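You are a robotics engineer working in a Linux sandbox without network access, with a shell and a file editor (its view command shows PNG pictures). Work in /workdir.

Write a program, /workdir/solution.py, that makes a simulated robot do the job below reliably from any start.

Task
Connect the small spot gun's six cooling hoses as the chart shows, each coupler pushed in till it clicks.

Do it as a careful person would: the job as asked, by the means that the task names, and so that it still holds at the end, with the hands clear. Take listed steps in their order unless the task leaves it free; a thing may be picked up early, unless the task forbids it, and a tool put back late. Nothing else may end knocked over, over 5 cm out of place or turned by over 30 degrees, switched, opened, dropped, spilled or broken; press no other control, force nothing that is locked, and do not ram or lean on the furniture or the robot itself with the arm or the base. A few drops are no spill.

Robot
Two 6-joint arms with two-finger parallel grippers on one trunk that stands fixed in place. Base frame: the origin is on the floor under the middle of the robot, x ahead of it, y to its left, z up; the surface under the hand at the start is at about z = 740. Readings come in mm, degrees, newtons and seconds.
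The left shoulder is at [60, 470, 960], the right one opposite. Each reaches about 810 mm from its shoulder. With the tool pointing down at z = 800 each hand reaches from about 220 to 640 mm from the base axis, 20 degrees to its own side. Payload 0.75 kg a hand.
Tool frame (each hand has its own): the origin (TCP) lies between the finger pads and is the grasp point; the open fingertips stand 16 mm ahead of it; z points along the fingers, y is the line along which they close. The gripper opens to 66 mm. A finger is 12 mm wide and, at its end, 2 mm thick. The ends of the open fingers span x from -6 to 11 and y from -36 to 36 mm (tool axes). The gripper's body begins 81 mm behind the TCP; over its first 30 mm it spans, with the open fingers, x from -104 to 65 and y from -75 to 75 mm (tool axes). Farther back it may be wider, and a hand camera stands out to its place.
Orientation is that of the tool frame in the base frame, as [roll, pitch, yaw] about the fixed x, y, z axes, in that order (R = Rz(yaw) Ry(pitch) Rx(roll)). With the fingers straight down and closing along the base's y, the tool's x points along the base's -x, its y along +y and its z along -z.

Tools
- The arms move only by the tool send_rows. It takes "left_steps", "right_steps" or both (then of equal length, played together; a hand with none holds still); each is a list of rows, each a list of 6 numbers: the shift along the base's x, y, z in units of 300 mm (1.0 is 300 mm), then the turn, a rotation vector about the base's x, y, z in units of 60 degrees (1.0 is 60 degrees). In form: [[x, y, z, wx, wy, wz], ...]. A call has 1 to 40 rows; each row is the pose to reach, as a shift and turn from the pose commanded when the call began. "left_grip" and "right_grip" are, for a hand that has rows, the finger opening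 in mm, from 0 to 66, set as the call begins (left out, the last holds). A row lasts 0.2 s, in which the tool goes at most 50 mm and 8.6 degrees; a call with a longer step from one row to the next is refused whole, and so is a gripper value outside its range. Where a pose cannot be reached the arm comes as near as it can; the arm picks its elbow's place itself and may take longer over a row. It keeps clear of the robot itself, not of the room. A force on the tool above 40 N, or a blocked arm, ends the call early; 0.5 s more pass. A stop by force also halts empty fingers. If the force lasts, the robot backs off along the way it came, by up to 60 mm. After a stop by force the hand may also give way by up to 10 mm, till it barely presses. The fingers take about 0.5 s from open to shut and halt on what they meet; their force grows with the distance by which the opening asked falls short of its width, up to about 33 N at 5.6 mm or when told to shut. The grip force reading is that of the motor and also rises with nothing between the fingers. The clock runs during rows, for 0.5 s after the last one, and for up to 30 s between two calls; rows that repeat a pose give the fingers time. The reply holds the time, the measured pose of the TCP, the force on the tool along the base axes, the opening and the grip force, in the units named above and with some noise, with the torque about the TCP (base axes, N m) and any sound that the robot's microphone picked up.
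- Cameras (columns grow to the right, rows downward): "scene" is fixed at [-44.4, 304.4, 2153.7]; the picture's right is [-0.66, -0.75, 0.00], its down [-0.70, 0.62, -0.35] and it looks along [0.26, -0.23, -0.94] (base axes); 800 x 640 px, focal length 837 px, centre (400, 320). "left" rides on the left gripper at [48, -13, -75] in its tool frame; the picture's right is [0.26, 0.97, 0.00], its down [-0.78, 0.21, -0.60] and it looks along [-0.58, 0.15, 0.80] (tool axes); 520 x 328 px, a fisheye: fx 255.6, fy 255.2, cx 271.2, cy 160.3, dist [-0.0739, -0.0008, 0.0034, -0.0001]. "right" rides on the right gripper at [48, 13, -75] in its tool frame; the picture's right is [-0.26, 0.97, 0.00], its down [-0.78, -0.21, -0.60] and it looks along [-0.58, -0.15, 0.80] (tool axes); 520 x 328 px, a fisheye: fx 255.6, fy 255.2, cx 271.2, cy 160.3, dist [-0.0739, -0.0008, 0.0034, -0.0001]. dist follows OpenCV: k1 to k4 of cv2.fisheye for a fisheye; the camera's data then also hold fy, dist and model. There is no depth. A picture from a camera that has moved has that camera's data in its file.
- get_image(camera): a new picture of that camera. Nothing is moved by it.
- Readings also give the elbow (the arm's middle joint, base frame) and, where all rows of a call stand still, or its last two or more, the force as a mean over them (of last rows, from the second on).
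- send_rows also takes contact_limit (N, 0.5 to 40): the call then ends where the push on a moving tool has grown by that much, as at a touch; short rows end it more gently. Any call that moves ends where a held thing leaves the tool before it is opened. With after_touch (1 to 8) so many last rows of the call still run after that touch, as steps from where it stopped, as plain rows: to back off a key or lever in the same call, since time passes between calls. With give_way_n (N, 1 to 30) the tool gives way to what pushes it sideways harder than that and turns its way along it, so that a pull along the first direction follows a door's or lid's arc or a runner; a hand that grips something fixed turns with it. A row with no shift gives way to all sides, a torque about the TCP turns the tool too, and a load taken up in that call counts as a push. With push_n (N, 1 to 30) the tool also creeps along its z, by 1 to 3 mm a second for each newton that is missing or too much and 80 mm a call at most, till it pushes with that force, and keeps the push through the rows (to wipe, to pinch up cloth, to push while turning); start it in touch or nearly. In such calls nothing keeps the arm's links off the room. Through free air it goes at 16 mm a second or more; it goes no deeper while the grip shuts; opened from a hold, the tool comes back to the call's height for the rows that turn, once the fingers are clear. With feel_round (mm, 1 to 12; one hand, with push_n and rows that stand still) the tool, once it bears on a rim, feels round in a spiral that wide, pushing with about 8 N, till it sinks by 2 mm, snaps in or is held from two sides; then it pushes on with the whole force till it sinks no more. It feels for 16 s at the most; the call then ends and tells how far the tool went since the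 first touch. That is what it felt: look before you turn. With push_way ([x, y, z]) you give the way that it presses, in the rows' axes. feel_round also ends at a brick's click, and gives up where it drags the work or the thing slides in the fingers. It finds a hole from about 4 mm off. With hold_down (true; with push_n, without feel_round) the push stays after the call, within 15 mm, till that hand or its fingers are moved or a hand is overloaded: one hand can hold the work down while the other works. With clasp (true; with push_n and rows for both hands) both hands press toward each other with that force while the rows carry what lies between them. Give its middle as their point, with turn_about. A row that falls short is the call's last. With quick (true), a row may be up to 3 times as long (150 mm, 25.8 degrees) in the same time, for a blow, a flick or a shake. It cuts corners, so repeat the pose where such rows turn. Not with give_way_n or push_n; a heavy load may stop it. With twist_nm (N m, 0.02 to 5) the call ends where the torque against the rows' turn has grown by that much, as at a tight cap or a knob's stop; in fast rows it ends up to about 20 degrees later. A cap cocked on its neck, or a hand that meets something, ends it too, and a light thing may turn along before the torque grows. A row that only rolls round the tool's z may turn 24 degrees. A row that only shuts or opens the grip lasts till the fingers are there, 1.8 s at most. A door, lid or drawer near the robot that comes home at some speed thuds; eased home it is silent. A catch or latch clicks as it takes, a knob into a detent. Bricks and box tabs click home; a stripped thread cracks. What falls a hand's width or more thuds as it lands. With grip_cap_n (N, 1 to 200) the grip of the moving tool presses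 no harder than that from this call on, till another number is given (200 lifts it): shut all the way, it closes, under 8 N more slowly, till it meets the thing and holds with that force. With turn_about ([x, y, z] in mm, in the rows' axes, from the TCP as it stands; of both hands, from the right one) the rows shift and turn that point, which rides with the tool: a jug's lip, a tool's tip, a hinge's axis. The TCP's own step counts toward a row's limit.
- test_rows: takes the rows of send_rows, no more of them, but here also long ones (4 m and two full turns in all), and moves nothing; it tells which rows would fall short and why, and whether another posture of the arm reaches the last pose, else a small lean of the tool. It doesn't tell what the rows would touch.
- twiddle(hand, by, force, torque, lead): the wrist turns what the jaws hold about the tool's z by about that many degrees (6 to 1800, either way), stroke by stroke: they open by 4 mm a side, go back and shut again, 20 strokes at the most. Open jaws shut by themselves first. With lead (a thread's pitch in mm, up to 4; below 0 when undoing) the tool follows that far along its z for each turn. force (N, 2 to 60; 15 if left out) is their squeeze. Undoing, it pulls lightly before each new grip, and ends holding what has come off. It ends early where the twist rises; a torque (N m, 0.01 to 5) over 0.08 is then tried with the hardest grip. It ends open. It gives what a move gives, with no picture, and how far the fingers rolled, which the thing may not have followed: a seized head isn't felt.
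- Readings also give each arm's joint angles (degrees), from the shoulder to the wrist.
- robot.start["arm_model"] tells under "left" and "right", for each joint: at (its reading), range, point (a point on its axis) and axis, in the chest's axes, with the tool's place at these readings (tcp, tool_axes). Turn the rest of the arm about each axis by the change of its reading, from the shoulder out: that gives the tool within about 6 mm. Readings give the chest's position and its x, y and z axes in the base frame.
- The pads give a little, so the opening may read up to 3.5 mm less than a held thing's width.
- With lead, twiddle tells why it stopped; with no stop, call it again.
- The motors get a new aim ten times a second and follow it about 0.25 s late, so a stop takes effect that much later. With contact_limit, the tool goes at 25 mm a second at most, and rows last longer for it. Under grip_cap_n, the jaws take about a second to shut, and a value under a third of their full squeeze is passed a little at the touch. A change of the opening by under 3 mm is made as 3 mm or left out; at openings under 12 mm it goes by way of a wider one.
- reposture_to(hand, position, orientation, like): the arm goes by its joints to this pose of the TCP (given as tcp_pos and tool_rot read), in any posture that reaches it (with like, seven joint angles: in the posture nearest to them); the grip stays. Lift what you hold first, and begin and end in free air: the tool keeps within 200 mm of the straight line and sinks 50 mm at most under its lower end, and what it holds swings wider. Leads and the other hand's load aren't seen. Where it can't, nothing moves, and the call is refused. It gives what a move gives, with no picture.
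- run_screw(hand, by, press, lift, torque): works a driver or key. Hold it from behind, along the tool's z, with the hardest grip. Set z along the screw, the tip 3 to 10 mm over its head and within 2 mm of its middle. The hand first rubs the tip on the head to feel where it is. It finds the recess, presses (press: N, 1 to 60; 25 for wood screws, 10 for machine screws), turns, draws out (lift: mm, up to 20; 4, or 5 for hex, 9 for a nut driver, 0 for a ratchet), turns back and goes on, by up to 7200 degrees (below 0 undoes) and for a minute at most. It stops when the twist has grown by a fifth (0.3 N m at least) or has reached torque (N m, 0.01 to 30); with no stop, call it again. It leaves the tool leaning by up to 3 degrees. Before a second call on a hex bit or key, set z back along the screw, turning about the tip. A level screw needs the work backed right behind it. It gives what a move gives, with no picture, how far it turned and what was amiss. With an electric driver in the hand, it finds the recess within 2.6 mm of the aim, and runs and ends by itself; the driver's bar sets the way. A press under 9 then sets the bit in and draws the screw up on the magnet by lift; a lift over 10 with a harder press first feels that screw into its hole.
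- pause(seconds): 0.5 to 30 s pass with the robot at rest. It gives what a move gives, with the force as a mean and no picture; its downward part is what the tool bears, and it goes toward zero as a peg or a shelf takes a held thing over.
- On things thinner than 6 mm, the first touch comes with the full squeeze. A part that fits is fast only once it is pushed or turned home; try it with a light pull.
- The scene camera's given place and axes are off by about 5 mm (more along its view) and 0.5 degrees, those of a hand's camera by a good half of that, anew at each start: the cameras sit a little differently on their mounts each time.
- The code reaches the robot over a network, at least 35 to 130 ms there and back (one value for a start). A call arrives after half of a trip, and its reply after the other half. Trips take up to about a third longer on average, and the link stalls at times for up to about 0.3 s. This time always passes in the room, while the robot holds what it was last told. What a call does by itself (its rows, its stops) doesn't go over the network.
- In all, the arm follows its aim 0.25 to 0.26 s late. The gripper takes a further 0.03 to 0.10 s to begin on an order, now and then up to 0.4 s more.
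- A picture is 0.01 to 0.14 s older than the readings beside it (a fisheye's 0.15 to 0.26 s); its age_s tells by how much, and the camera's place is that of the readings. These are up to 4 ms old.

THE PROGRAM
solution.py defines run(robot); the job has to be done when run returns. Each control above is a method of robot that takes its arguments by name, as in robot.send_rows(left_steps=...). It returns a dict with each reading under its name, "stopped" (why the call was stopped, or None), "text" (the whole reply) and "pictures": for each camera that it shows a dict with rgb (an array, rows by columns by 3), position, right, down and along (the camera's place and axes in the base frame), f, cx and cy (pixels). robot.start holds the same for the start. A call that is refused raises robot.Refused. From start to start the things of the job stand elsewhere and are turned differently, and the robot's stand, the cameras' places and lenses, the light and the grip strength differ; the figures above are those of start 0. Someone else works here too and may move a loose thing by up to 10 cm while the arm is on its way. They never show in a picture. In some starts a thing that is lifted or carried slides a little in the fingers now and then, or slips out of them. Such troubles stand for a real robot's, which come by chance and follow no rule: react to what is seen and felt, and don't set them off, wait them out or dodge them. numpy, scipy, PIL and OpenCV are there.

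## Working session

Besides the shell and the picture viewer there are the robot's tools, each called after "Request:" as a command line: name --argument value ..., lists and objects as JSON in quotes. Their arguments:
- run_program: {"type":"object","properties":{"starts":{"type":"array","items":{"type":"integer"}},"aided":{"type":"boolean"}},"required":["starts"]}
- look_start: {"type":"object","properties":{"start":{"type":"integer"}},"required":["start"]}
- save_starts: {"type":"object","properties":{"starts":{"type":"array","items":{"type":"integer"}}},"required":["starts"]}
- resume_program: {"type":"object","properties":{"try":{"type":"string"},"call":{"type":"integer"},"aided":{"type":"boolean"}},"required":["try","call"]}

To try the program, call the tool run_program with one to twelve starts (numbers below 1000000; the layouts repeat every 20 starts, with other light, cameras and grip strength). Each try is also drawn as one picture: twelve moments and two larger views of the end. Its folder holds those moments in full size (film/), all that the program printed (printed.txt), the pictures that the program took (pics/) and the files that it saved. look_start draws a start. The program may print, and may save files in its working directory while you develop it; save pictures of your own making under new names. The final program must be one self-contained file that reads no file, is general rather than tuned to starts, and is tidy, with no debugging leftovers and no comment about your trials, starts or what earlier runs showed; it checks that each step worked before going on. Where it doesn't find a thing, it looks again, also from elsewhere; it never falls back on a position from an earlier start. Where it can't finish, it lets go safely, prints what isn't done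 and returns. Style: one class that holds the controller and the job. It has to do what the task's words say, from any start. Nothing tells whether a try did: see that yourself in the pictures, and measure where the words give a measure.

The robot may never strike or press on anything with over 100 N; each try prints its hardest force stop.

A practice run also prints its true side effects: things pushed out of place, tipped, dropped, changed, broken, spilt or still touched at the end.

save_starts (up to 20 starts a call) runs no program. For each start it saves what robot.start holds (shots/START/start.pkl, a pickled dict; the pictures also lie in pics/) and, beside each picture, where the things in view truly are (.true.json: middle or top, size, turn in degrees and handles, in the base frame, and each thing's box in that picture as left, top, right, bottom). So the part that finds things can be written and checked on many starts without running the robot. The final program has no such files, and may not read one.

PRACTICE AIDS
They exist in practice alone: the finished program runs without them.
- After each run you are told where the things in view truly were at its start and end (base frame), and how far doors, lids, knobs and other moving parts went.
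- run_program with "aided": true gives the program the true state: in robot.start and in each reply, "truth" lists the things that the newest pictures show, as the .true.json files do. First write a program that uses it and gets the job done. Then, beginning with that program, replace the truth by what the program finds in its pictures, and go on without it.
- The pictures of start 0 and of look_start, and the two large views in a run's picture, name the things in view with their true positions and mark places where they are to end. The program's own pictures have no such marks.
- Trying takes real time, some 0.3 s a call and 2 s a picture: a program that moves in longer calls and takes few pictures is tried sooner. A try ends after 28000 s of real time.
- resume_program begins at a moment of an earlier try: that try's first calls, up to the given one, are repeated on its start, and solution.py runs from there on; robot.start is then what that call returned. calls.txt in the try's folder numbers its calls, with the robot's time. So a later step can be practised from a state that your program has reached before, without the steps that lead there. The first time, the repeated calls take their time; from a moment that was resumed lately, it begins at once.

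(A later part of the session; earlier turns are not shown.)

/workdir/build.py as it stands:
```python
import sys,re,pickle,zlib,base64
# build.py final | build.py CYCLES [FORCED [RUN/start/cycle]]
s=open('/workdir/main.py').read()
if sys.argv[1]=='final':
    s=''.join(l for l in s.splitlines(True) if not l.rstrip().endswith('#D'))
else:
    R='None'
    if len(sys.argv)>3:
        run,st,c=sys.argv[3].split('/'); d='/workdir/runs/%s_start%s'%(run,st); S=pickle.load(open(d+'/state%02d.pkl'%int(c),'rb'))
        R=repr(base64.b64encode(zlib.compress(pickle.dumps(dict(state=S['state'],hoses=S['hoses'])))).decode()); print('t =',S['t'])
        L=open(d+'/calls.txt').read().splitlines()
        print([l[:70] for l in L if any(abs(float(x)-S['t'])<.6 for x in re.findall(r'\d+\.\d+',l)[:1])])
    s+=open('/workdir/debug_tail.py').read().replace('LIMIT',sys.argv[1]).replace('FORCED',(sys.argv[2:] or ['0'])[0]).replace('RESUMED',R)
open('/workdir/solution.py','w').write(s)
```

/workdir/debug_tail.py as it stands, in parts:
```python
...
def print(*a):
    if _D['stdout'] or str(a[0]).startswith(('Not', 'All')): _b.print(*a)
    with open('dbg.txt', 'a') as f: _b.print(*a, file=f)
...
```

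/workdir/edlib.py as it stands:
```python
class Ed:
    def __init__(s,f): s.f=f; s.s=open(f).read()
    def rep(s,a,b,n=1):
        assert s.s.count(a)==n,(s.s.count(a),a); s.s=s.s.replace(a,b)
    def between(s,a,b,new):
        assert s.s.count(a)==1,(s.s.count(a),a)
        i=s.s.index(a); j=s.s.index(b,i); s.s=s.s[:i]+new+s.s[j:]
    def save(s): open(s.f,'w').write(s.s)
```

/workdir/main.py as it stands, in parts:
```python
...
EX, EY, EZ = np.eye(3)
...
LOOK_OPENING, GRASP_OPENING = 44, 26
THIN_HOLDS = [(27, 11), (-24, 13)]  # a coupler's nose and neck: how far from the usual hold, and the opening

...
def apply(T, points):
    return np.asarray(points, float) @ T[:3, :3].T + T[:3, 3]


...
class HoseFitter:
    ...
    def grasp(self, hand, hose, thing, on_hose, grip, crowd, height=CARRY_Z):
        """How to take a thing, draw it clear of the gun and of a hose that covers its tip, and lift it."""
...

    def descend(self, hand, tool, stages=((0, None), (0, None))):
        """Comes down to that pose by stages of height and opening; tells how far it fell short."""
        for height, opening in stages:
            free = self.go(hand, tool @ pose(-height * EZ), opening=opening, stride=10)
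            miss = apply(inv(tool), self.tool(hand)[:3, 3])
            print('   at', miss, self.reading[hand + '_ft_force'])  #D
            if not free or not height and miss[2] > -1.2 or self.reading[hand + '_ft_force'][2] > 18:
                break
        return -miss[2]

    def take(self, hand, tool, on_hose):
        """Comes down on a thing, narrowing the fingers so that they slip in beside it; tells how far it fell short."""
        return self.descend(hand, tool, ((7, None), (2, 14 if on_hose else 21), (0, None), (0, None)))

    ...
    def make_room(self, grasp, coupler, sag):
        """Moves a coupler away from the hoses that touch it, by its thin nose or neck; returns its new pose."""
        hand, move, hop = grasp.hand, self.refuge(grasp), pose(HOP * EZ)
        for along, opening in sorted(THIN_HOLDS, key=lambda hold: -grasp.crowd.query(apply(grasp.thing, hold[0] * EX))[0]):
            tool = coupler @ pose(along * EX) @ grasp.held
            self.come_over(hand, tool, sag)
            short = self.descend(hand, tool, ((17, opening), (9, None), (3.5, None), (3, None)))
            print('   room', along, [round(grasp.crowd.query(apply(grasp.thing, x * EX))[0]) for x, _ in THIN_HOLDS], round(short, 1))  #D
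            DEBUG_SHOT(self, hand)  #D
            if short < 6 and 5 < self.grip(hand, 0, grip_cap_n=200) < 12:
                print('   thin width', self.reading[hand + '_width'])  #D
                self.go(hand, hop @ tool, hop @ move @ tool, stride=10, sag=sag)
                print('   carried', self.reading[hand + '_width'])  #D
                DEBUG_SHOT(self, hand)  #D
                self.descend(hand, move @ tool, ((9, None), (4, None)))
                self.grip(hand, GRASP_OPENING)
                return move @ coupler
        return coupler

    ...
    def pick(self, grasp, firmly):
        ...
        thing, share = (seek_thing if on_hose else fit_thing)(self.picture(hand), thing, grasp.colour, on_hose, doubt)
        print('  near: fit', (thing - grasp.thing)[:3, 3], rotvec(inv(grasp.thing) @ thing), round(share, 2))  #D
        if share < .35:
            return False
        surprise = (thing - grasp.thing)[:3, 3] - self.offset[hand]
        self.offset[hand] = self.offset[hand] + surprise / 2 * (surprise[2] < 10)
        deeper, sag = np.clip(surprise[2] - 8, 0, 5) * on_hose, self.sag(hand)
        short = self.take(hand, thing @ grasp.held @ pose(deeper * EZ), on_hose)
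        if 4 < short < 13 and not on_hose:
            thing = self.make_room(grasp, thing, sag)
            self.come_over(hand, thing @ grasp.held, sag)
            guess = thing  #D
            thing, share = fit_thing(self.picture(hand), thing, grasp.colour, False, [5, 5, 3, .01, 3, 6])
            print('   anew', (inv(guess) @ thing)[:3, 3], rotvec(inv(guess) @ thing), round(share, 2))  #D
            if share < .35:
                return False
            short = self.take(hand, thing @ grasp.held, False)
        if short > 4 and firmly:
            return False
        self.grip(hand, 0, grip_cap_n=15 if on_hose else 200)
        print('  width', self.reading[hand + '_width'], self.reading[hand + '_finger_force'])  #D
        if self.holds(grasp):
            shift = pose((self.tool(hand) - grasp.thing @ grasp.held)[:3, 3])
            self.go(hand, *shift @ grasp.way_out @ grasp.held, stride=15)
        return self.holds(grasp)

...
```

```bash
cd /workdir && cat > t71.py <<'EOF'
import glob,re,sys,collections
n=0;out=[]
for f in sorted(glob.glob('runs/0[3-5]*/dbg.txt')):
    run=f.split('/')[1]
    if int(run[:3])<31 or int(run[:3])>51: continue
    txt=open(f).read()
    for m in re.finditer(r'^== (\d+) t=(\d+) real=\d+ (.*?)\n(.*?)(?=^== |\Z)',txt,re.S|re.M):
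        head,body=m.group(3),m.group(4)
        if ' end ' not in head or 'near: fit' not in body: continue
        pre=body.split('\n  blue')[0].split('sight')[0]
        first=re.findall(r'at \[(.*?)\] \[(.*?)\]',pre.split('room')[0])
        if not first: continue
        z=[float(a.split()[2]) for a,b in first]; F=[float(b.split(',')[2]) for a,b in first]
        n+=1
        out.append((-z[-1],F[-1],len(z),run,m.group(1),head[:70],z,F,'FAILED' in body.split('\n  blue')[0]))
import numpy as np
s=np.array([o[0] for o in out]); print(n,np.histogram(s,[-9,0,1.2,2,3,4,5,6,7,8,9,10,13,30])[0])
for o in sorted(out):
    if 2.5<o[0]<6.5: print(o[3],o[4],o[5],o[6],o[7],o[8])
EOF
python3 t71.py
```

```text
1172 [221 631 121  67  41  13  32  21   8   3   4   7   3]
036_start135 4 390 left red (452,339) yaw 86 end tilt 20 lean -24 flip -> ~ (266,402) [-7.5, -3.5, -2.6] [7.2, 15.7, 4.6] False
051_start225 13 -67 right red (348,-125) yaw -97 end tilt 28 lean 10 -> 4 24 [-8.5, -3.3, -2.6, -2.6] [4.9, 6.3, 5.6, 8.3] True
050_start230 13 -79 left red (248,-28) yaw -73 end tilt 12 lean -10 -> 4 0 [-9.8, -4.5, -3.3, -2.6] [11.6, 11.3, 16.5, 18.8] False
036_start137 3 352 right red (496,-126) yaw -90 end tilt 0 lean 35 flip -> ~ (270,-81 [-7.1, -3.5, -3.2, -2.6] [6.3, 9.1, 14.4, 19.7] False
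045_start130 18 -89 right red (308,-142) yaw -73 end tilt 20 lean -20 -> D 0 [-7.7, -3.9, -2.9, -2.7] [4.4, 6.8, 9.7, 9.7] True
051_start229 5 107 right red (472,-137) yaw -84 end tilt 20 lean 20 -> 4 16 [-6.5, -3.0, -2.9, -2.7] [6.3, 7.5, 10.5, 13.2] False
036_start136 1 311 right red (408,-280) yaw -96 end tilt 20 lean 12 -> ~ (260,-416) y [-7.4, -2.7, -2.8, -2.7] [5.9, 8.9, 9.4, 13.8] False
034_start109 5 107 right red (470,-136) yaw -84 end tilt 20 lean 20 -> D 0 [-5.7, -2.9, -2.8, -2.7] [5.9, 7.9, 13.1, 16.8] False
034_start109 22 191 right red (284,-138) yaw -85 end tilt 28 lean 0 -> 4 8 [-9.7, -2.8, -2.8, -2.7] [3.8, 8.9, 12.6, 17.5] False
051_start234 10 204 left red (258,376) yaw 93 end tilt 20 lean 10 -> B 0 [-5.2, -3.9, -2.8, -2.8] [4.7, 5.4, 13.7, 13.7] False
045_start136 35 243 right red (280,-178) yaw -87 end tilt 28 lean 0 -> 4 8 [-10.0, -4.5, -3.2, -2.8] [3.9, 6.5, 11.4, 14.6] True
034_start105 12 -93 left red (348,-50) yaw -76 end tilt 28 lean 0 -> 4 -8 [-11.8, -7.2, -5.1, -2.8] [9.2, 14.3, 16.3, 18.4] True
051_start234 1 283 right red (476,-194) yaw -86 end tilt 20 lean 24 -> ~ (282,-332) y [-6.7, -3.6, -3.3, -2.8] [5.1, 6.0, 12.9, 18.8] False
051_start224 24 -88 left blue (216,88) yaw 96 end tilt 12 lean 10 -> 3 -16 [-7.0, -3.2, -2.9] [4.3, 4.2, 4.2] False
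036_start121 17 -71 left blue (210,-120) yaw -102 end tilt 20 lean -20 -> 1 0 [-6.1, -3.1, -3.0, -2.9] [5.4, 6.7, 6.4, 7.1] False
034_start105 15 -84 left blue (308,272) yaw 88 end tilt 20 lean 20 -> 2 0 [-9.7, -3.2, -3.0, -2.9] [3.8, 9.3, 12.7, 14.4] False
051_start234 11 -74 right red (258,-110) yaw -76 end tilt 20 lean -10 -> 4 16 [-11.0, -4.7, -3.3, -2.9] [5.7, 8.7, 13.5, 16.6] False
031_start68 6 192 right red (536,-102) yaw -79 end tilt 20 lean 20 -> D 8 [-11.9, -3.5, -3.3, -2.9] [3.9, 8.0, 11.9, 19.2] False
051_start236 10 -55 left red (296,174) yaw 84 end tilt 28 lean 0 -> 5 -24 [-7.3, -6.3, -6.2, -5.9, -2.9] [5.1, 12.6, 16.6, 21.9, 20.3] True
045_start146 11 -98 right blue (221,-298) yaw -92 end tilt 12 lean -10 -> C 0 [-0.4, -3.9, -3.0] [4.8, -7.6, 5.0] False
036_start122 4 254 right red (468,-378) yaw -88 end tilt 12 lean 20 -> F 0 [-9.4, -3.4, -3.0] [16.8, 16.9, 5.4] True
051_start231 13 -63 right blue (272,144) yaw 93 end tilt 28 lean 0 -> 2 16 [-9.8, -4.8, -4.1, -3.0] [3.6, 7.4, 9.8, 12.4] True
036_start123 16 -60 left blue (273,-100) yaw -87 end tilt 28 lean 0 -> 1 0 [-7.8, -5.2, -3.7, -3.0] [7.3, 8.9, 12.5, 16.7] True
034_start114 23 300 right blue (301,-308) yaw -92 end tilt 20 lean -24 flip -> ~ (327, [-6.3, -3.1, -3.0] [6.5, 9.6, 18.2] False
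034_start104 22 203 right red (332,-290) yaw -87 end tilt 20 lean -10 -> F 0 [-7.5, -3.2, -3.1, -3.0] [5.5, 11.6, 14.5, 20.0] False
036_start135 29 243 left red (336,338) yaw 77 end tilt 20 lean 0 flip -> ~ (364,383) y [-7.0, -3.1, -3.0] [6.5, 12.2, 20.3] False
051_start227 5 126 right red (476,52) yaw 74 end tilt 28 lean -20 -> 6 0 [-7.1, -4.0, -3.1] [7.1, 10.8, 0.2] False
036_start135 17 -56 right red (286,37) yaw 106 end tilt 12 lean 0 -> 6 0 [-12.1, -10.4, -11.6, -4.6, -3.3, -3.1] [8.4, 2.0, 5.2, 6.3, 9.0, 9.2] True
051_start226 12 -80 right red (272,156) yaw 83 end tilt 28 lean 0 -> 5 0 [-8.7, -5.0, -3.3, -3.1] [6.3, 7.8, 11.4, 11.8] False
045_start150 2 347 left red (408,-36) yaw -79 end tilt 20 lean 0 -> ~ (281,-18) yaw - [-7.5, -4.6, -4.1, -3.1] [5.6, 7.9, 10.5, 17.4] False
036_start123 15 -84 left blue (272,-106) yaw -88 end tilt 20 lean 0 -> 1 0 [-8.0, -5.9, -4.5, -4.1, -6.7, -5.5, -3.1] [4.9, 6.2, 13.0, 16.5, 0.7, 17.7, 19.4] True
034_start119 10 -83 left blue (280,128) yaw 90 end tilt 28 lean 0 -> 3 0 [-9.0, -6.1, -5.1, -4.8, -3.7, -3.1] [-5.9, 6.0, 15.1, 18.9, 16.2, 19.7] False
034_start102 9 -83 right red (270,79) yaw 73 end tilt 12 lean 0 -> 5 0 [-8.3, -3.8, -3.3, -3.2] [4.8, 6.6, 10.2, 14.2] False
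034_start109 15 203 right blue (219,112) yaw 98 end tilt 20 lean 10 -> 3 24 [-7.2, -5.0, -4.3, -3.3] [4.5, 7.1, 10.6, 12.9] False
036_start137 16 -61 left red (270,-102) yaw -88 end tilt 28 lean -10 -> 4 -16 [-8.2, -5.2, -3.8, -3.3] [5.2, 8.4, 11.8, 14.7] False
034_start109 1 266 right red (328,-170) yaw -83 end tilt 20 lean 0 -> ~ (296,-230) ya [-6.2, -3.5, -3.3, -3.3] [5.0, 8.0, 14.0, 17.3] False
034_start111 12 -80 left blue (268,149) yaw 88 end tilt 28 lean 0 -> 2 -24 [-9.2, -7.4, -7.0, -6.8, -3.3] [3.0, 10.1, 16.3, 21.1, 19.2] True
034_start110 11 202 left red (262,-24) yaw -103 end tilt 20 lean 0 -> 4 0 [-7.8, -4.5, -3.7, -3.4] [4.0, 7.5, 9.2, 12.1] False
031_start66 6 -85 left blue (325,-152) yaw -84 end tilt 28 lean 10 -> 1 0 [-7.5, -5.3, -3.8, -3.4] [5.9, 8.1, 10.3, 14.1] False
031_start72 4 190 right red (451,-150) yaw -94 end tilt 20 lean 20 -> 4 24 [-7.1, -3.8, -3.6, -3.5] [4.0, 5.9, 6.0, 8.2] False
034_start108 10 -53 left red (306,-66) yaw -112 end tilt 28 lean -10 -> 4 0 [-8.0, -5.7, -4.9, -4.9, -3.8, -3.7, -3.6, -3.5] [4.6, 6.6, 11.3, 11.8, 5.0, 14.7, 14.8, 16.7] False
051_start225 20 -59 left blue (306,229) yaw 84 end tilt 28 lean 0 -> 2 0 [-6.9, -6.1, -5.4, -3.9, -3.5] [5.9, 11.5, 20.9, 13.5, 22.4] False
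036_start133 14 -83 left blue (290,-90) yaw -98 end tilt 20 lean 10 -> 1 0 [-7.7, -5.5, -3.9, -3.6] [5.5, 8.2, 12.0, 14.9] True
045_start146 14 -64 right red (268,172) yaw 88 end tilt 28 lean 0 -> 5 0 [-7.4, -4.7, -4.1, -3.7] [6.2, 6.6, 10.5, 11.7] True
045_start130 2 355 left red (406,-44) yaw -79 end tilt 20 lean 0 -> ~ (277,-58) yaw - [-8.5, -5.7, -4.1, -3.7] [5.2, 6.5, 12.5, 14.5] False
036_start123 17 -39 left blue (272,-99) yaw -85 end tilt 20 lean 0 -> 1 0 [-7.2, -5.5, -4.7, -3.7] [6.2, 7.4, 11.3, 15.3] False
034_start114 20 209 left blue (230,248) yaw 90 end tilt 20 lean 20 -> A 0 [-5.4, -4.2, -3.9, -3.7] [4.5, 3.2, 13.6, 16.0] True
051_start239 28 -76 left red (307,253) yaw 92 end tilt 28 lean 0 -> 5 -16 [-10.3, -7.0, -6.4, -4.6, -3.7] [5.9, 10.3, 20.1, 15.3, 28.0] False
036_start123 23 214 right blue (218,-320) yaw -90 end tilt 12 lean -10 -> E 0 [-6.7, -3.9, -3.8] [4.8, 6.4, 5.9] False
036_start135 12 -84 right red (278,94) yaw 94 end tilt 20 lean 0 -> 6 0 [-8.2, -5.3, -4.0, -3.8] [5.0, 7.1, 12.3, 13.6] True
034_start110 2 357 right red (402,-54) yaw -81 end tilt 0 lean 12 -> ~ (242,-51) yaw  [-7.8, -5.2, -4.6, -3.8] [6.4, 8.4, 10.0, 15.6] True
034_start108 16 236 right red (288,-48) yaw -97 end tilt 20 lean -12 flip -> ~ (269,-9 [-7.3, -4.6, -3.8] [4.7, 11.2, 19.0] False
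045_start136 8 -72 left red (294,192) yaw 93 end tilt 28 lean 10 -> 5 -24 [-8.3, -6.5, -6.0, -5.9, -3.8] [3.7, 9.5, 16.8, 23.9, 19.9] False
036_start135 26 226 left red (276,388) yaw 103 end tilt 20 lean 0 flip -> ~ (328,358)  [-9.2, -4.8, -6.5, -3.8] [7.0, 25.0, -8.5, 29.2] True
051_start236 18 202 right blue (220,-294) yaw -96 end tilt 12 lean -10 -> C 0 [-3.9] [5.6] False
051_start224 26 -82 left blue (280,-112) yaw -83 end tilt 20 lean 0 -> 1 0 [-6.8, -6.5, -5.8, -3.9] [4.9, 7.8, 10.3, 13.3] True
051_start227 14 208 right blue (253,-138) yaw -94 end tilt 20 lean -10 -> C 0 [-8.0, -4.9, -4.1, -3.9] [4.4, 7.5, 15.7, 17.7] True
036_start130 13 -79 left red (271,-74) yaw -115 end tilt 28 lean 10 -> 4 0 [-8.5, -6.2, -4.7, -3.9] [7.9, 10.8, 14.8, 18.6] True
036_start130 6 -93 right red (501,-294) yaw -39 end tilt 12 lean 10 -> D 0 [-7.3, -3.8, -3.4, -3.9] [4.9, 7.6, 14.4, 19.8] False
036_start133 10 -59 left red (286,-32) yaw -102 end tilt 20 lean 0 -> 4 -16 [-6.9, -5.2, -4.4, -4.1, -5.8, -4.9, -3.9] [5.4, 9.0, 12.7, 14.4, -1.0, 15.9, 22.5] False
034_start106 15 210 right red (263,176) yaw 88 end tilt 28 lean 0 -> 5 0 [-7.3, -5.5, -4.5, -4.0] [5.2, 7.8, 11.0, 12.9] False
045_start145 12 -85 left blue (346,271) yaw 90 end tilt 20 lean 0 -> 2 -8 [-7.2, -5.7, -5.1, -4.7, -4.1] [3.3, 12.8, 22.0, 11.9, 25.9] True
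034_start114 13 201 right red (280,104) yaw 90 end tilt 20 lean 0 -> 5 0 [-7.4, -5.7, -4.2, -4.0, -4.5, -4.3, -4.1, -4.2] [5.8, 7.7, 10.7, 12.8, 1.7, 15.8, 15.4, 17.1] True
034_start111 15 -83 right red (306,-179) yaw -85 end tilt 28 lean 0 -> 4 0 [-7.6, -5.8, -5.3, -5.3, -4.2] [-7.3, 8.4, 16.5, 21.5, 20.7] True
034_start111 16 -57 right red (299,-186) yaw -84 end tilt 28 lean 0 -> 4 0 [-8.0, -6.1, -5.6, -5.2, -4.7, -4.3] [3.1, 8.2, 15.9, 24.4, 14.1, 23.0] False
034_start104 16 -73 left blue (296,-119) yaw -102 end tilt 20 lean 10 -> 1 0 [-8.2, -5.8, -4.6, -4.3, -4.6, -4.6, -4.6, -4.6] [7.0, 9.4, 13.9, 15.4, 2.1, 1.5, 2.6, 1.0] True
051_start239 11 -61 left blue (334,-86) yaw -92 end tilt 20 lean 0 -> 1 0 [-7.9, -6.0, -5.2, -5.2, -5.2, -4.7] [6.5, 8.7, 12.5, 14.5, 5.3, 19.4] True
031_start72 9 204 left blue (286,122) yaw 88 end tilt 20 lean 0 -> 2 0 [-13.5, -9.2, -5.3, -4.8] [10.3, 19.0, 13.1, 23.7] False
045_start151 13 -82 right red (320,-185) yaw -84 end tilt 28 lean 0 -> 4 0 [-6.4, -4.8, -4.6, -4.4, -5.2, -4.9] [0.3, 10.2, 14.8, 22.4, 15.7, 18.2] False
036_start122 13 204 right blue (276,85) yaw 92 end tilt 20 lean 0 -> 3 0 [-9.0, -5.5, -4.9, -4.4, -6.7, -6.3, -4.9] [5.8, 8.5, 12.1, 18.9, 1.2, 13.4, 19.5] True
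036_start133 5 -80 left red (382,214) yaw 73 end tilt 28 lean 0 -> 5 -24 [-8.2, -5.7, -4.8, -5.8, -4.9] [5.2, 11.4, 21.1, -1.4, 19.7] True
051_start228 2 307 right red (454,-60) yaw -94 end tilt 20 lean 0 flip -> ~ (302,-68) [-9.0, -7.3, -5.9, -5.8, -6.0, -4.9] [6.0, 12.9, 17.4, 16.5, 10.3, 23.7] False
034_start119 13 218 right red (347,-62) yaw -94 end tilt 12 lean 10 -> D 8 [-8.7, -6.7, -6.4, -6.4, -5.1, -4.9] [4.1, 12.0, 17.3, 21.8, 17.0, 25.5] True
045_start150 15 238 right red (286,-4) yaw -92 end tilt 12 lean 0 -> F 0 [-9.6, -8.3, -7.2, -4.7, -5.0] [5.8, 11.1, 15.3, 20.9, 18.3] True
045_start142 10 185 left red (235,-90) yaw -107 end tilt 28 lean -10 -> 4 -24 [-7.4, -6.1, -5.8, -4.8, -5.8, -5.6, -5.0] [6.0, 7.5, 13.6, 16.4, 0.2, 13.6, 19.3] False
045_start148 10 -82 left red (308,-33) yaw -85 end tilt 20 lean 0 -> 4 -8 [-8.1, -5.0, -4.2, -4.3, -5.6, -5.0] [6.4, 9.8, 15.3, 15.4, 3.3, 20.5] True
036_start121 13 -86 right blue (278,-232) yaw -92 end tilt 20 lean 0 -> E 0 [-7.1, -6.1, -5.9, -5.6, -5.0] [6.3, 17.6, 24.0, 12.0, 24.4] True
051_start234 14 -80 left blue (228,208) yaw 97 end tilt 20 lean 20 -> 2 0 [-9.4, -8.2, -5.4, -5.0] [11.1, 22.2, 16.3, 27.0] True
051_start231 19 245 right red (314,-230) yaw -94 end tilt 20 lean 0 -> D 0 [-6.9, -5.4, -5.3, -6.9, -5.8, -5.0] [-0.5, 12.5, 19.3, -0.4, 17.3, 27.3] True
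036_start138 13 209 right blue (222,-296) yaw -88 end tilt 12 lean -10 -> E 0 [-5.1] [5.5] True
050_start230 2 325 left blue (442,182) yaw 77 end tilt 20 lean -12 -> ~ (270,156) yaw [-9.5, -6.3, -5.3, -6.0, -5.1] [4.5, 10.2, 18.1, 2.9, 19.0] False
034_start114 4 -84 right red (324,91) yaw 86 end tilt 20 lean 0 -> 6 0 [-8.0, -5.9, -4.9, -4.8, -7.1, -6.5, -5.1] [6.4, 9.5, 13.7, 14.6, 1.9, 17.1, 20.9] True
051_start239 20 218 left blue (340,248) yaw 90 end tilt 20 lean 0 -> 3 -8 [-7.2, -6.1, -5.7, -6.1, -5.1] [5.6, 12.9, 22.1, 1.7, 22.9] True
045_start145 18 -77 left red (362,-54) yaw -81 end tilt 28 lean 0 -> 4 -16 [-12.3, -6.8, -5.6, -8.8, -5.3] [11.2, 14.1, 20.5, 7.2, 21.3] True
051_start231 12 -79 left blue (268,148) yaw 92 end tilt 28 lean 0 -> 2 -24 [-8.5, -7.2, -7.0, -5.6, -5.3] [-4.7, 14.7, 20.2, 12.8, 21.8] True
036_start135 20 215 right red (297,-160) yaw -84 end tilt 12 lean 0 -> F 0 [-11.0, -7.0, -6.2, -6.5, -5.3] [10.3, 17.2, 25.7, 8.1, 31.3] True
051_start229 21 -82 left blue (264,-126) yaw -88 end tilt 28 lean -10 -> 1 0 [-7.5, -5.4, -4.6, -4.0, -6.5, -5.7, -5.4] [7.1, 9.9, 11.5, 15.2, -1.0, 15.9, 16.0] True
051_start239 15 -36 left blue (335,-84) yaw -100 end tilt 20 lean 10 -> 1 0 [-8.9, -6.1, -5.3, -5.1, -6.4, -5.4] [6.0, 10.0, 11.0, 14.6, 3.5, 20.6] True
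034_start106 4 333 right red (325,-200) yaw -87 end tilt 20 lean 0 flip -> ~ (291,-19 [-7.0, -5.2, -4.8, -6.3, -5.4] [8.7, 15.0, 22.1, -3.1, 26.6] False
045_start150 22 -86 left red (288,197) yaw 93 end tilt 28 lean 0 -> 6 0 [-9.2, -6.8, -6.1, -6.0, -6.2, -5.4] [4.9, 13.8, 23.2, 15.9, 9.8, 29.4] True
036_start130 16 -53 left red (254,-21) yaw -120 end tilt 12 lean 0 -> 4 0 [-11.1, -8.8, -4.2, -6.6, -5.5, -5.5] [6.9, 12.6, 18.9, 0.9, 14.7, 15.2] False
031_start68 15 230 left blue (293,231) yaw 90 end tilt 12 lean 0 -> A 0 [-6.5, -5.6, -4.7, -6.2, -5.5] [6.7, 14.8, 24.9, -1.7, 21.6] True
045_start146 13 -80 left red (268,176) yaw 90 end tilt 28 lean 0 -> 5 -24 [-9.9, -7.1, -6.7, -5.6] [4.9, 11.9, 22.6, 7.5] True
045_start144 7 181 left blue (312,88) yaw 102 end tilt 20 lean 0 -> 2 0 [-5.6, -5.7, -5.4, -5.2, -5.4, -6.0, -5.6] [2.2, 5.0, 11.8, 18.3, 11.2, 6.0, 18.5] True
036_start133 19 213 right red (310,-47) yaw -97 end tilt 12 lean 0 -> F 0 [-8.4, -6.5, -6.1, -6.1, -6.0, -5.6] [-6.1, 10.9, 16.7, 16.7, 11.3, 19.5] True
045_start146 15 -40 left red (266,174) yaw 88 end tilt 28 lean 0 -> 5 -24 [-9.1, -7.2, -7.0, -5.7] [4.7, 14.7, 21.9, 19.6] True
036_start137 1 329 left red (481,250) yaw 92 end tilt 0 lean -35 flip -> ~ (278,385)  [-8.9, -5.8, -7.2, -5.7] [12.3, 18.4, -3.7, 22.0] True
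036_start137 15 -80 right red (269,-99) yaw -93 end tilt 28 lean 0 -> 4 0 [-7.7, -6.4, -5.9, -6.0, -5.8] [-6.9, 8.5, 13.6, 17.9, 3.8] True
036_start120 14 -74 right red (258,-146) yaw -77 end tilt 28 lean -20 -> 4 0 [-17.0, -8.1, -5.8] [16.7, 22.0, 17.6] True
034_start109 18 -84 left blue (268,-116) yaw -88 end tilt 20 lean -10 -> 1 0 [-8.1, -6.2, -4.9, -4.9, -7.0, -5.8] [5.8, 8.8, 10.2, 11.0, 1.5, 18.2] True
031_start64 9 -84 right red (272,76) yaw 98 end tilt 20 lean 0 -> 6 0 [-6.2, -5.4, -4.8, -4.3, -5.7, -5.8, -5.9, -5.9] [5.7, 7.4, 9.1, 13.0, -1.3, 3.6, 3.4, 3.1] True
045_start146 21 223 right blue (262,-129) yaw -90 end tilt 20 lean -10 -> E 0 [-7.7, -6.8, -6.5, -6.1, -5.9] [6.5, 14.0, 21.0, 15.0, 19.1] True
050_start230 24 -79 left red (270,170) yaw 98 end tilt 28 lean 10 -> 6 -8 [-8.0, -6.7, -6.5, -6.3, -5.9] [-3.2, 13.5, 19.8, 13.2, 23.2] True
031_start68 16 254 left blue (294,232) yaw 90 end tilt 20 lean 10 -> A 0 [-8.2, -7.1, -6.6, -6.3, -5.9] [8.3, 17.1, 28.1, 17.8, 26.7] True
051_start225 19 -83 left blue (306,227) yaw 86 end tilt 20 lean 0 -> 2 0 [-9.5, -7.1, -6.1, -7.2, -5.9] [4.6, 17.6, 30.7, 15.9, 30.0] True
036_start121 16 -95 left blue (210,-120) yaw -102 end tilt 20 lean -10 -> 1 0 [-6.1] [5.2] True
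034_start114 16 -61 right blue (210,92) yaw 108 end tilt 28 lean 20 -> 3 8 [-8.7, -7.4, -6.5, -6.1] [5.9, 8.6, 14.6, 16.1] True
051_start224 16 -53 right red (262,42) yaw 86 end tilt 20 lean 10 -> 6 0 [-7.9, -6.4, -5.3, -5.0, -6.3, -6.2] [6.9, 11.1, 16.4, 21.0, 3.5, 6.0] True
045_start144 15 -60 right red (262,64) yaw 92 end tilt 12 lean 10 -> 6 0 [-9.0, -6.3, -5.5, -5.4, -6.2, -6.2] [4.4, 11.0, 13.1, 13.6, 2.6, 7.2] True
034_start108 18 -78 left red (328,172) yaw 86 end tilt 28 lean 0 -> 6 -16 [-8.5, -6.8, -6.1, -6.2] [2.7, 10.2, 18.8, 18.7] True
045_start148 11 -60 left red (312,-32) yaw -85 end tilt 20 lean 0 -> 4 -8 [-7.6, -5.9, -4.3, -4.1, -6.9, -6.2] [6.3, 10.3, 13.9, 15.7, 1.6, 21.1] True
031_start70 16 -83 left blue (248,-24) yaw -93 end tilt 12 lean -10 -> 1 0 [-8.0, -6.5, -5.4, -5.4, -7.0, -6.2] [7.8, 9.2, 15.3, 17.8, 3.9, 22.5] True
051_start234 21 -83 left blue (296,244) yaw 83 end tilt 20 lean 10 -> 2 0 [-9.4, -8.5, -6.9, -6.2] [9.6, 20.6, 17.7, 31.8] True
036_start133 9 -82 left red (288,-18) yaw -110 end tilt 28 lean 0 -> 4 -8 [-8.8, -7.2, -6.0, -6.9, -6.3] [8.1, 14.7, 21.7, 6.4, 20.8] True
036_start130 2 352 right red (406,-45) yaw -80 end tilt 0 lean 0 flip -> ~ (277,-28)  [-7.7, -6.7, -6.8, -6.5, -6.6, -6.3] [5.6, 13.2, 13.2, 19.9, 8.2, 23.5] False
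034_start114 6 -85 right red (356,62) yaw 74 end tilt 20 lean 10 -> 6 0 [-9.2, -6.6, -6.0, -5.6, -7.7, -7.0, -6.3] [6.9, 8.8, 11.3, 14.8, 3.2, 17.5, 24.5] True
051_start229 11 -73 left blue (265,40) yaw 82 end tilt 12 lean 10 -> 3 -16 [-7.8, -7.0, -6.5, -6.3, -6.9, -6.6, -6.4] [3.0, 6.6, 12.7, 17.8, 5.9, 17.5, 22.3] True
```

```bash
cd /workdir && cp main.py main_D0.py && python3 - <<'EOF'
from edlib import Ed
e=Ed('main.py')
e.rep('''    def descend(self, hand, tool, stages=((0, None), (0, None))):''','''    def descend(self, hand, tool, stages):''')
e.rep('''        return self.descend(hand, tool, ((7, None), (2, 14 if on_hose else 21), (0, None), (0, None)))''',
      '''        return self.descend(hand, tool, [(7, None), (2, 14 if on_hose else 21)] + [(0, None)] * 3)''')
e.rep('''        for along, opening in sorted(THIN_HOLDS, key=lambda hold: -grasp.crowd.query(apply(grasp.thing, hold[0] * EX))[0]):
''','''        gaps = {along: grasp.crowd.query(apply(grasp.thing, along * EX))[0] for along in THIN_HOLDS}
        for along in sorted(gaps, key=gaps.get, reverse=True):
''')
e.rep('''((17, opening), (9, None), (3.5, None), (3, None)))''','''[(17, THIN_HOLDS[along]), (9, None), (3.5, None), (3, None)])''')
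e.rep('''[round(grasp.crowd.query(apply(grasp.thing, x * EX))[0]) for x, _ in THIN_HOLDS]''','''[round(g) for g in gaps.values()]''')
e.rep('''move @ tool, ((9, None), (4, None)))''','''move @ tool, [(9, None), (4, None)])''')
e.rep('''THIN_HOLDS = [(27, 11), (-24, 13)]  #''','''THIN_HOLDS = {27: 11, -24: 13}  #''')
e.rep('''        if 4 < short < 13 and not on_hose:''','''        if 3.5 < short < 13 and not on_hose:''')
e.rep('''        if short > 4 and firmly:''','''        if short > 4.5 and firmly:''')
e.save()
EOF
awk 'length>120 && !/#D$/' main.py; python3 build.py 1 0 051/234/14; python3 -c "import ast;ast.parse(open('solution.py').read())"
```

```text
t = 711.4
['426 711.4 s send_rows', '427 711.5 s get_image']
```

Request:
resume_program --try "051_start234" --call 426

```text
start 234: the program ran to its end; ended at 819 s after 87 calls; force stops 3, the hardest at 40 N; side effects: none; picture: runs/060_start234/film.png
truly, at the start (base frame, mm): blue cooling hose middle [261.0, -72.0, 746.0]; blue hose coupler middle [217.0, 171.0, 749.0], turned -71.0 degrees; blue hose coupler middle [246.0, -319.0, 748.0], turned -12.0 degrees; blue cooling hose middle [219.0, 23.0, 745.0]; blue hose coupler middle [236.0, 272.0, 748.0], turned -3.0 degrees; blue hose coupler middle [210.0, -225.0, 748.0], turned -1.0 degrees; blue cooling hose middle [302.0, -53.0, 745.0]; blue hose coupler middle [293.0, 197.0, 748.0], turned 9.0 degrees; blue hose coupler middle [302.0, -303.0, 748.0], turned 3.0 degrees; red cooling hose middle [426.0, 120.0, 745.0]; red hose coupler middle [422.0, 370.0, 748.0], turned 4.0 degrees; red hose coupler middle [430.0, -130.0, 748.0], turned 1.0 degrees; red cooling hose middle [369.0, -5.0, 745.0]; red hose coupler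 middle [377.0, 245.0, 748.0], turned 6.0 degrees; red hose coupler middle [361.0, -255.0, 748.0], turned -1.0 degrees; red cooling hose middle [418.0, 34.0, 749.0]
truly, at the end (base frame, mm): blue cooling hose middle [346.0, -54.0, 793.0]; blue hose coupler middle [472.0, 54.0, 802.0], turned -90.0 degrees; blue hose coupler middle [472.0, -155.0, 802.0], turned -92.0 degrees; blue cooling hose middle [220.0, 23.0, 745.0]; blue hose coupler middle [235.0, 273.0, 749.0], turned -1.0 degrees; blue hose coupler middle [209.0, -226.0, 749.0], turned -179.0 degrees; blue cooling hose middle [365.0, -131.0, 777.0]; blue hose coupler middle [472.0, 18.0, 802.0], turned -85.0 degrees; blue hose coupler middle [472.0, -285.0, 802.0], turned -93.0 degrees; red cooling hose middle [355.0, -206.0, 771.0]; red hose coupler middle [472.0, -90.0, 802.0], turned -20.0 degrees; red hose coupler middle [472.0, -321.0, 802.0], turned 92.0 degrees; red cooling hose middle [355.0, 93.0, 776.0]; red hose coupler middle [472.0, 220.0, 802.0], turned -89.0 degrees; red hose coupler middle [471.0, -18.0, 802.0], turned -90.0 degrees; red cooling hose middle [353.0, -83.0, 790.0]
cycle limit
```

```bash
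cd /workdir && cat runs/060_start234/dbg.txt | cut -c1-200 | tail -60; python3 build.py 70
```

```text
   at [ 0.9  0.1 -3.7] [4.2, -6.1, 5.8]
   at [ 0.8  0.3 -3.4] [3.2, -5.3, 5.1]
   room 27 [16, 9] 3.4
   thin width 7.8
   carried 7.8
   at [-1.5 -0.2 -7.5] [-6.9, 9.4, 5.0]
   at [ 1.2 -1.3 -5.9] [4.3, -4.0, 3.2]
   anew [-11.2  -0.4   2.7] [ 0.  -5.8 -6. ] 0.77
   at [ 0.4 -0.9 -6.8] [-8.6, 12.7, 3.7]
   at [ 1.2 -1.7 -5.2] [9.4, -13.5, 0.9]
   at [ 0.9 -1.1 -5. ] [11.1, -16.3, 4.0]
   at [ 0.   0.1 -4.2] [0.1, -2.6, 10.9]
   at [-0.2  0.3 -4. ] [-1.5, 1.6, 16.0]
  width 15.5 33.1
  sight: slip [-1. -0. -1.] [ 0.   0.2 -0.6] 0.66 socket [ -7.8 -18.7   2. ] [-0.1 -0.   0.6] 85 tip [-29.1  -1.2   8.2]
  sight: slip [-1.1 -0.  -0.7] [ 0.   0.3 -0.6] 0.72 socket [ -7.  -19.7   1.7] [ 0.1 -0.  -0.1] 86 tip [-14.2  -0.2   0.3]
   tip [-12.4   0.2  -0.2] [-12.5, 17.0, 2.0]
   tip [-9.9  0.2  0.4] [-13.0, 17.4, 0.8]
   tip [-7.5  0.8 -0.3] [-12.1, 17.8, 0.5]
   tip [-4.6 -0.7  0.9] [-12.8, 18.3, 1.4]
   tip [-1.8 -0.  -0.2] [-13.6, 18.0, 1.1]
   tip [ 0.7 -0.6 -0.4] [-13.9, 17.2, 1.3]
   press 1 [2.9 0.1 0.2] [-11.2, 13.0, 1.0]  
   press 4 [ 4.9  0.1 -0.4] [-18.1, 19.2, 1.0]  
   press 8 [ 5.6  0.1 -0.6] [-21.5, 18.7, 3.3]  
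  sight: slip [-0.8  0.3 -1. ] [ 0.   0.5 -0.6] 0.65 socket [ -7.9 -19.7   1.8] [-0.2 -0.1 -0.3] 89 tip [-22.4   0.3   0.3]
  sight: slip [-1.   0.1 -0.6] [-0.   0.2 -1. ] 0.7 socket [ -7.7 -19.8   2.1] [ 0.1 -0.1 -0.2] 81 tip [-15.1   0.9   0.4]
   tip [-12.7  -0.7   0.2] [-12.3, 16.9, 0.5]
   tip [-10.7  -0.8   0.5] [-8.8, 11.3, 1.5]
   tip [-8.7  0.3 -1.1] [-13.5, 17.2, 1.2]
   tip [-7.5 -0.5 -0.3] [-12.8, 16.9, 1.8]
   tip [-2.8  0.5  0.6] [-13.2, 17.5, 1.4]
   tip [ 0.2 -0.2  0.2] [-13.1, 16.7, 1.3]
   press 1 [2.9 0.9 0.1] [-9.5, 11.1, 1.3]  
   press 4 [ 4.8 -0.1 -0.5] [-12.7, 11.2, 0.9]  
   press 8 [ 6.  -0.  -0.6] [-20.0, 17.1, 1.4]  
  sight: slip [-1.   0.4 -0.8] [ 0.   0.8 -1.1] 0.65 socket [ -7.8 -19.9   2.1] [-0.  -0.3 -0.3] 87 tip [-24.2  -0.3   0.4]
  sight: slip [-0.7 -0.1 -0.8] [-0.   0.1 -1.2] 0.68 socket [ -7.7 -20.    1.5] [ 0.1 -0.  -0.2] 82 tip [-14.8   0.3   0.6]
   tip [-12.8   1.6  -0.2] [-12.6, 17.1, 1.8]
   tip [-9.9  0.2  0.8] [-12.0, 17.3, 1.1]
   tip [-8.7  0.4 -0.4] [-12.3, 16.3, 0.8]
   tip [-6.1 -0.2  0.4] [-12.8, 16.2, 1.4]
   tip [-3.4  0.3  0. ] [-13.6, 16.0, 1.3]
   tip [ 0.5  0.6 -0.4] [-7.2, 11.0, 3.3]
   press 1 [ 3.5 -0.2  0.1] [-14.2, 17.5, 0.0]  
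   press 4 [ 5.3 -0.3 -0.3] [-17.7, 20.3, 2.0]  
   press 8 [ 6.1 -0.  -0.6] [-19.7, 16.5, 2.2]  
   press 13 [ 8.9  0.  -0.5] [-18.4, 11.0, 1.4]  
   !! 805.0 left ['stopped in row 2 (left hand): the force on the tool passed its limit at 40 N (the rea']
   press 30 [11.6  0.  -1.5] [6.4, -6.4, -0.2] STOP 
   press 13 [11.8  0.  -1.4] [-24.8, 20.0, -0.8]  
   !! 807.1 left ['stopped in row 3 (left hand): the force on the tool passed its limit at 40 N (the rea']
   press 38 [13.6  0.2 -1.8] [2.8, -2.6, -0.1] STOP 
   press 13 [13.7  0.1 -1.8] [-27.9, 22.7, 3.0]  
   !! 809.4 left ['stopped in row 3 (left hand): the force on the tool passed its limit at 40 N (the rea']
   press 46 [19.5  0.2 -1.2] [9.8, -11.0, 1.1] STOP SNAP
  blue [-91, -73, -72, 22] [['3', 'E', 16], ['C', '2', 9], [((240, 287), 0.86), ((214, -214), 0.83), 7]]
  red [-124, -52, -32, 5] [['B', '4', 10], ['F', '6', 13], ['D', '5', 20]]
    option 207 plug_ [240. 287.] 4 left blue (240,287) yaw 88 end tilt 20 lean 20 -> A 0
== 2 t=819 real=207 211 left blue (240,287) yaw 88 end tilt 20 lean 20 -> A 0
```

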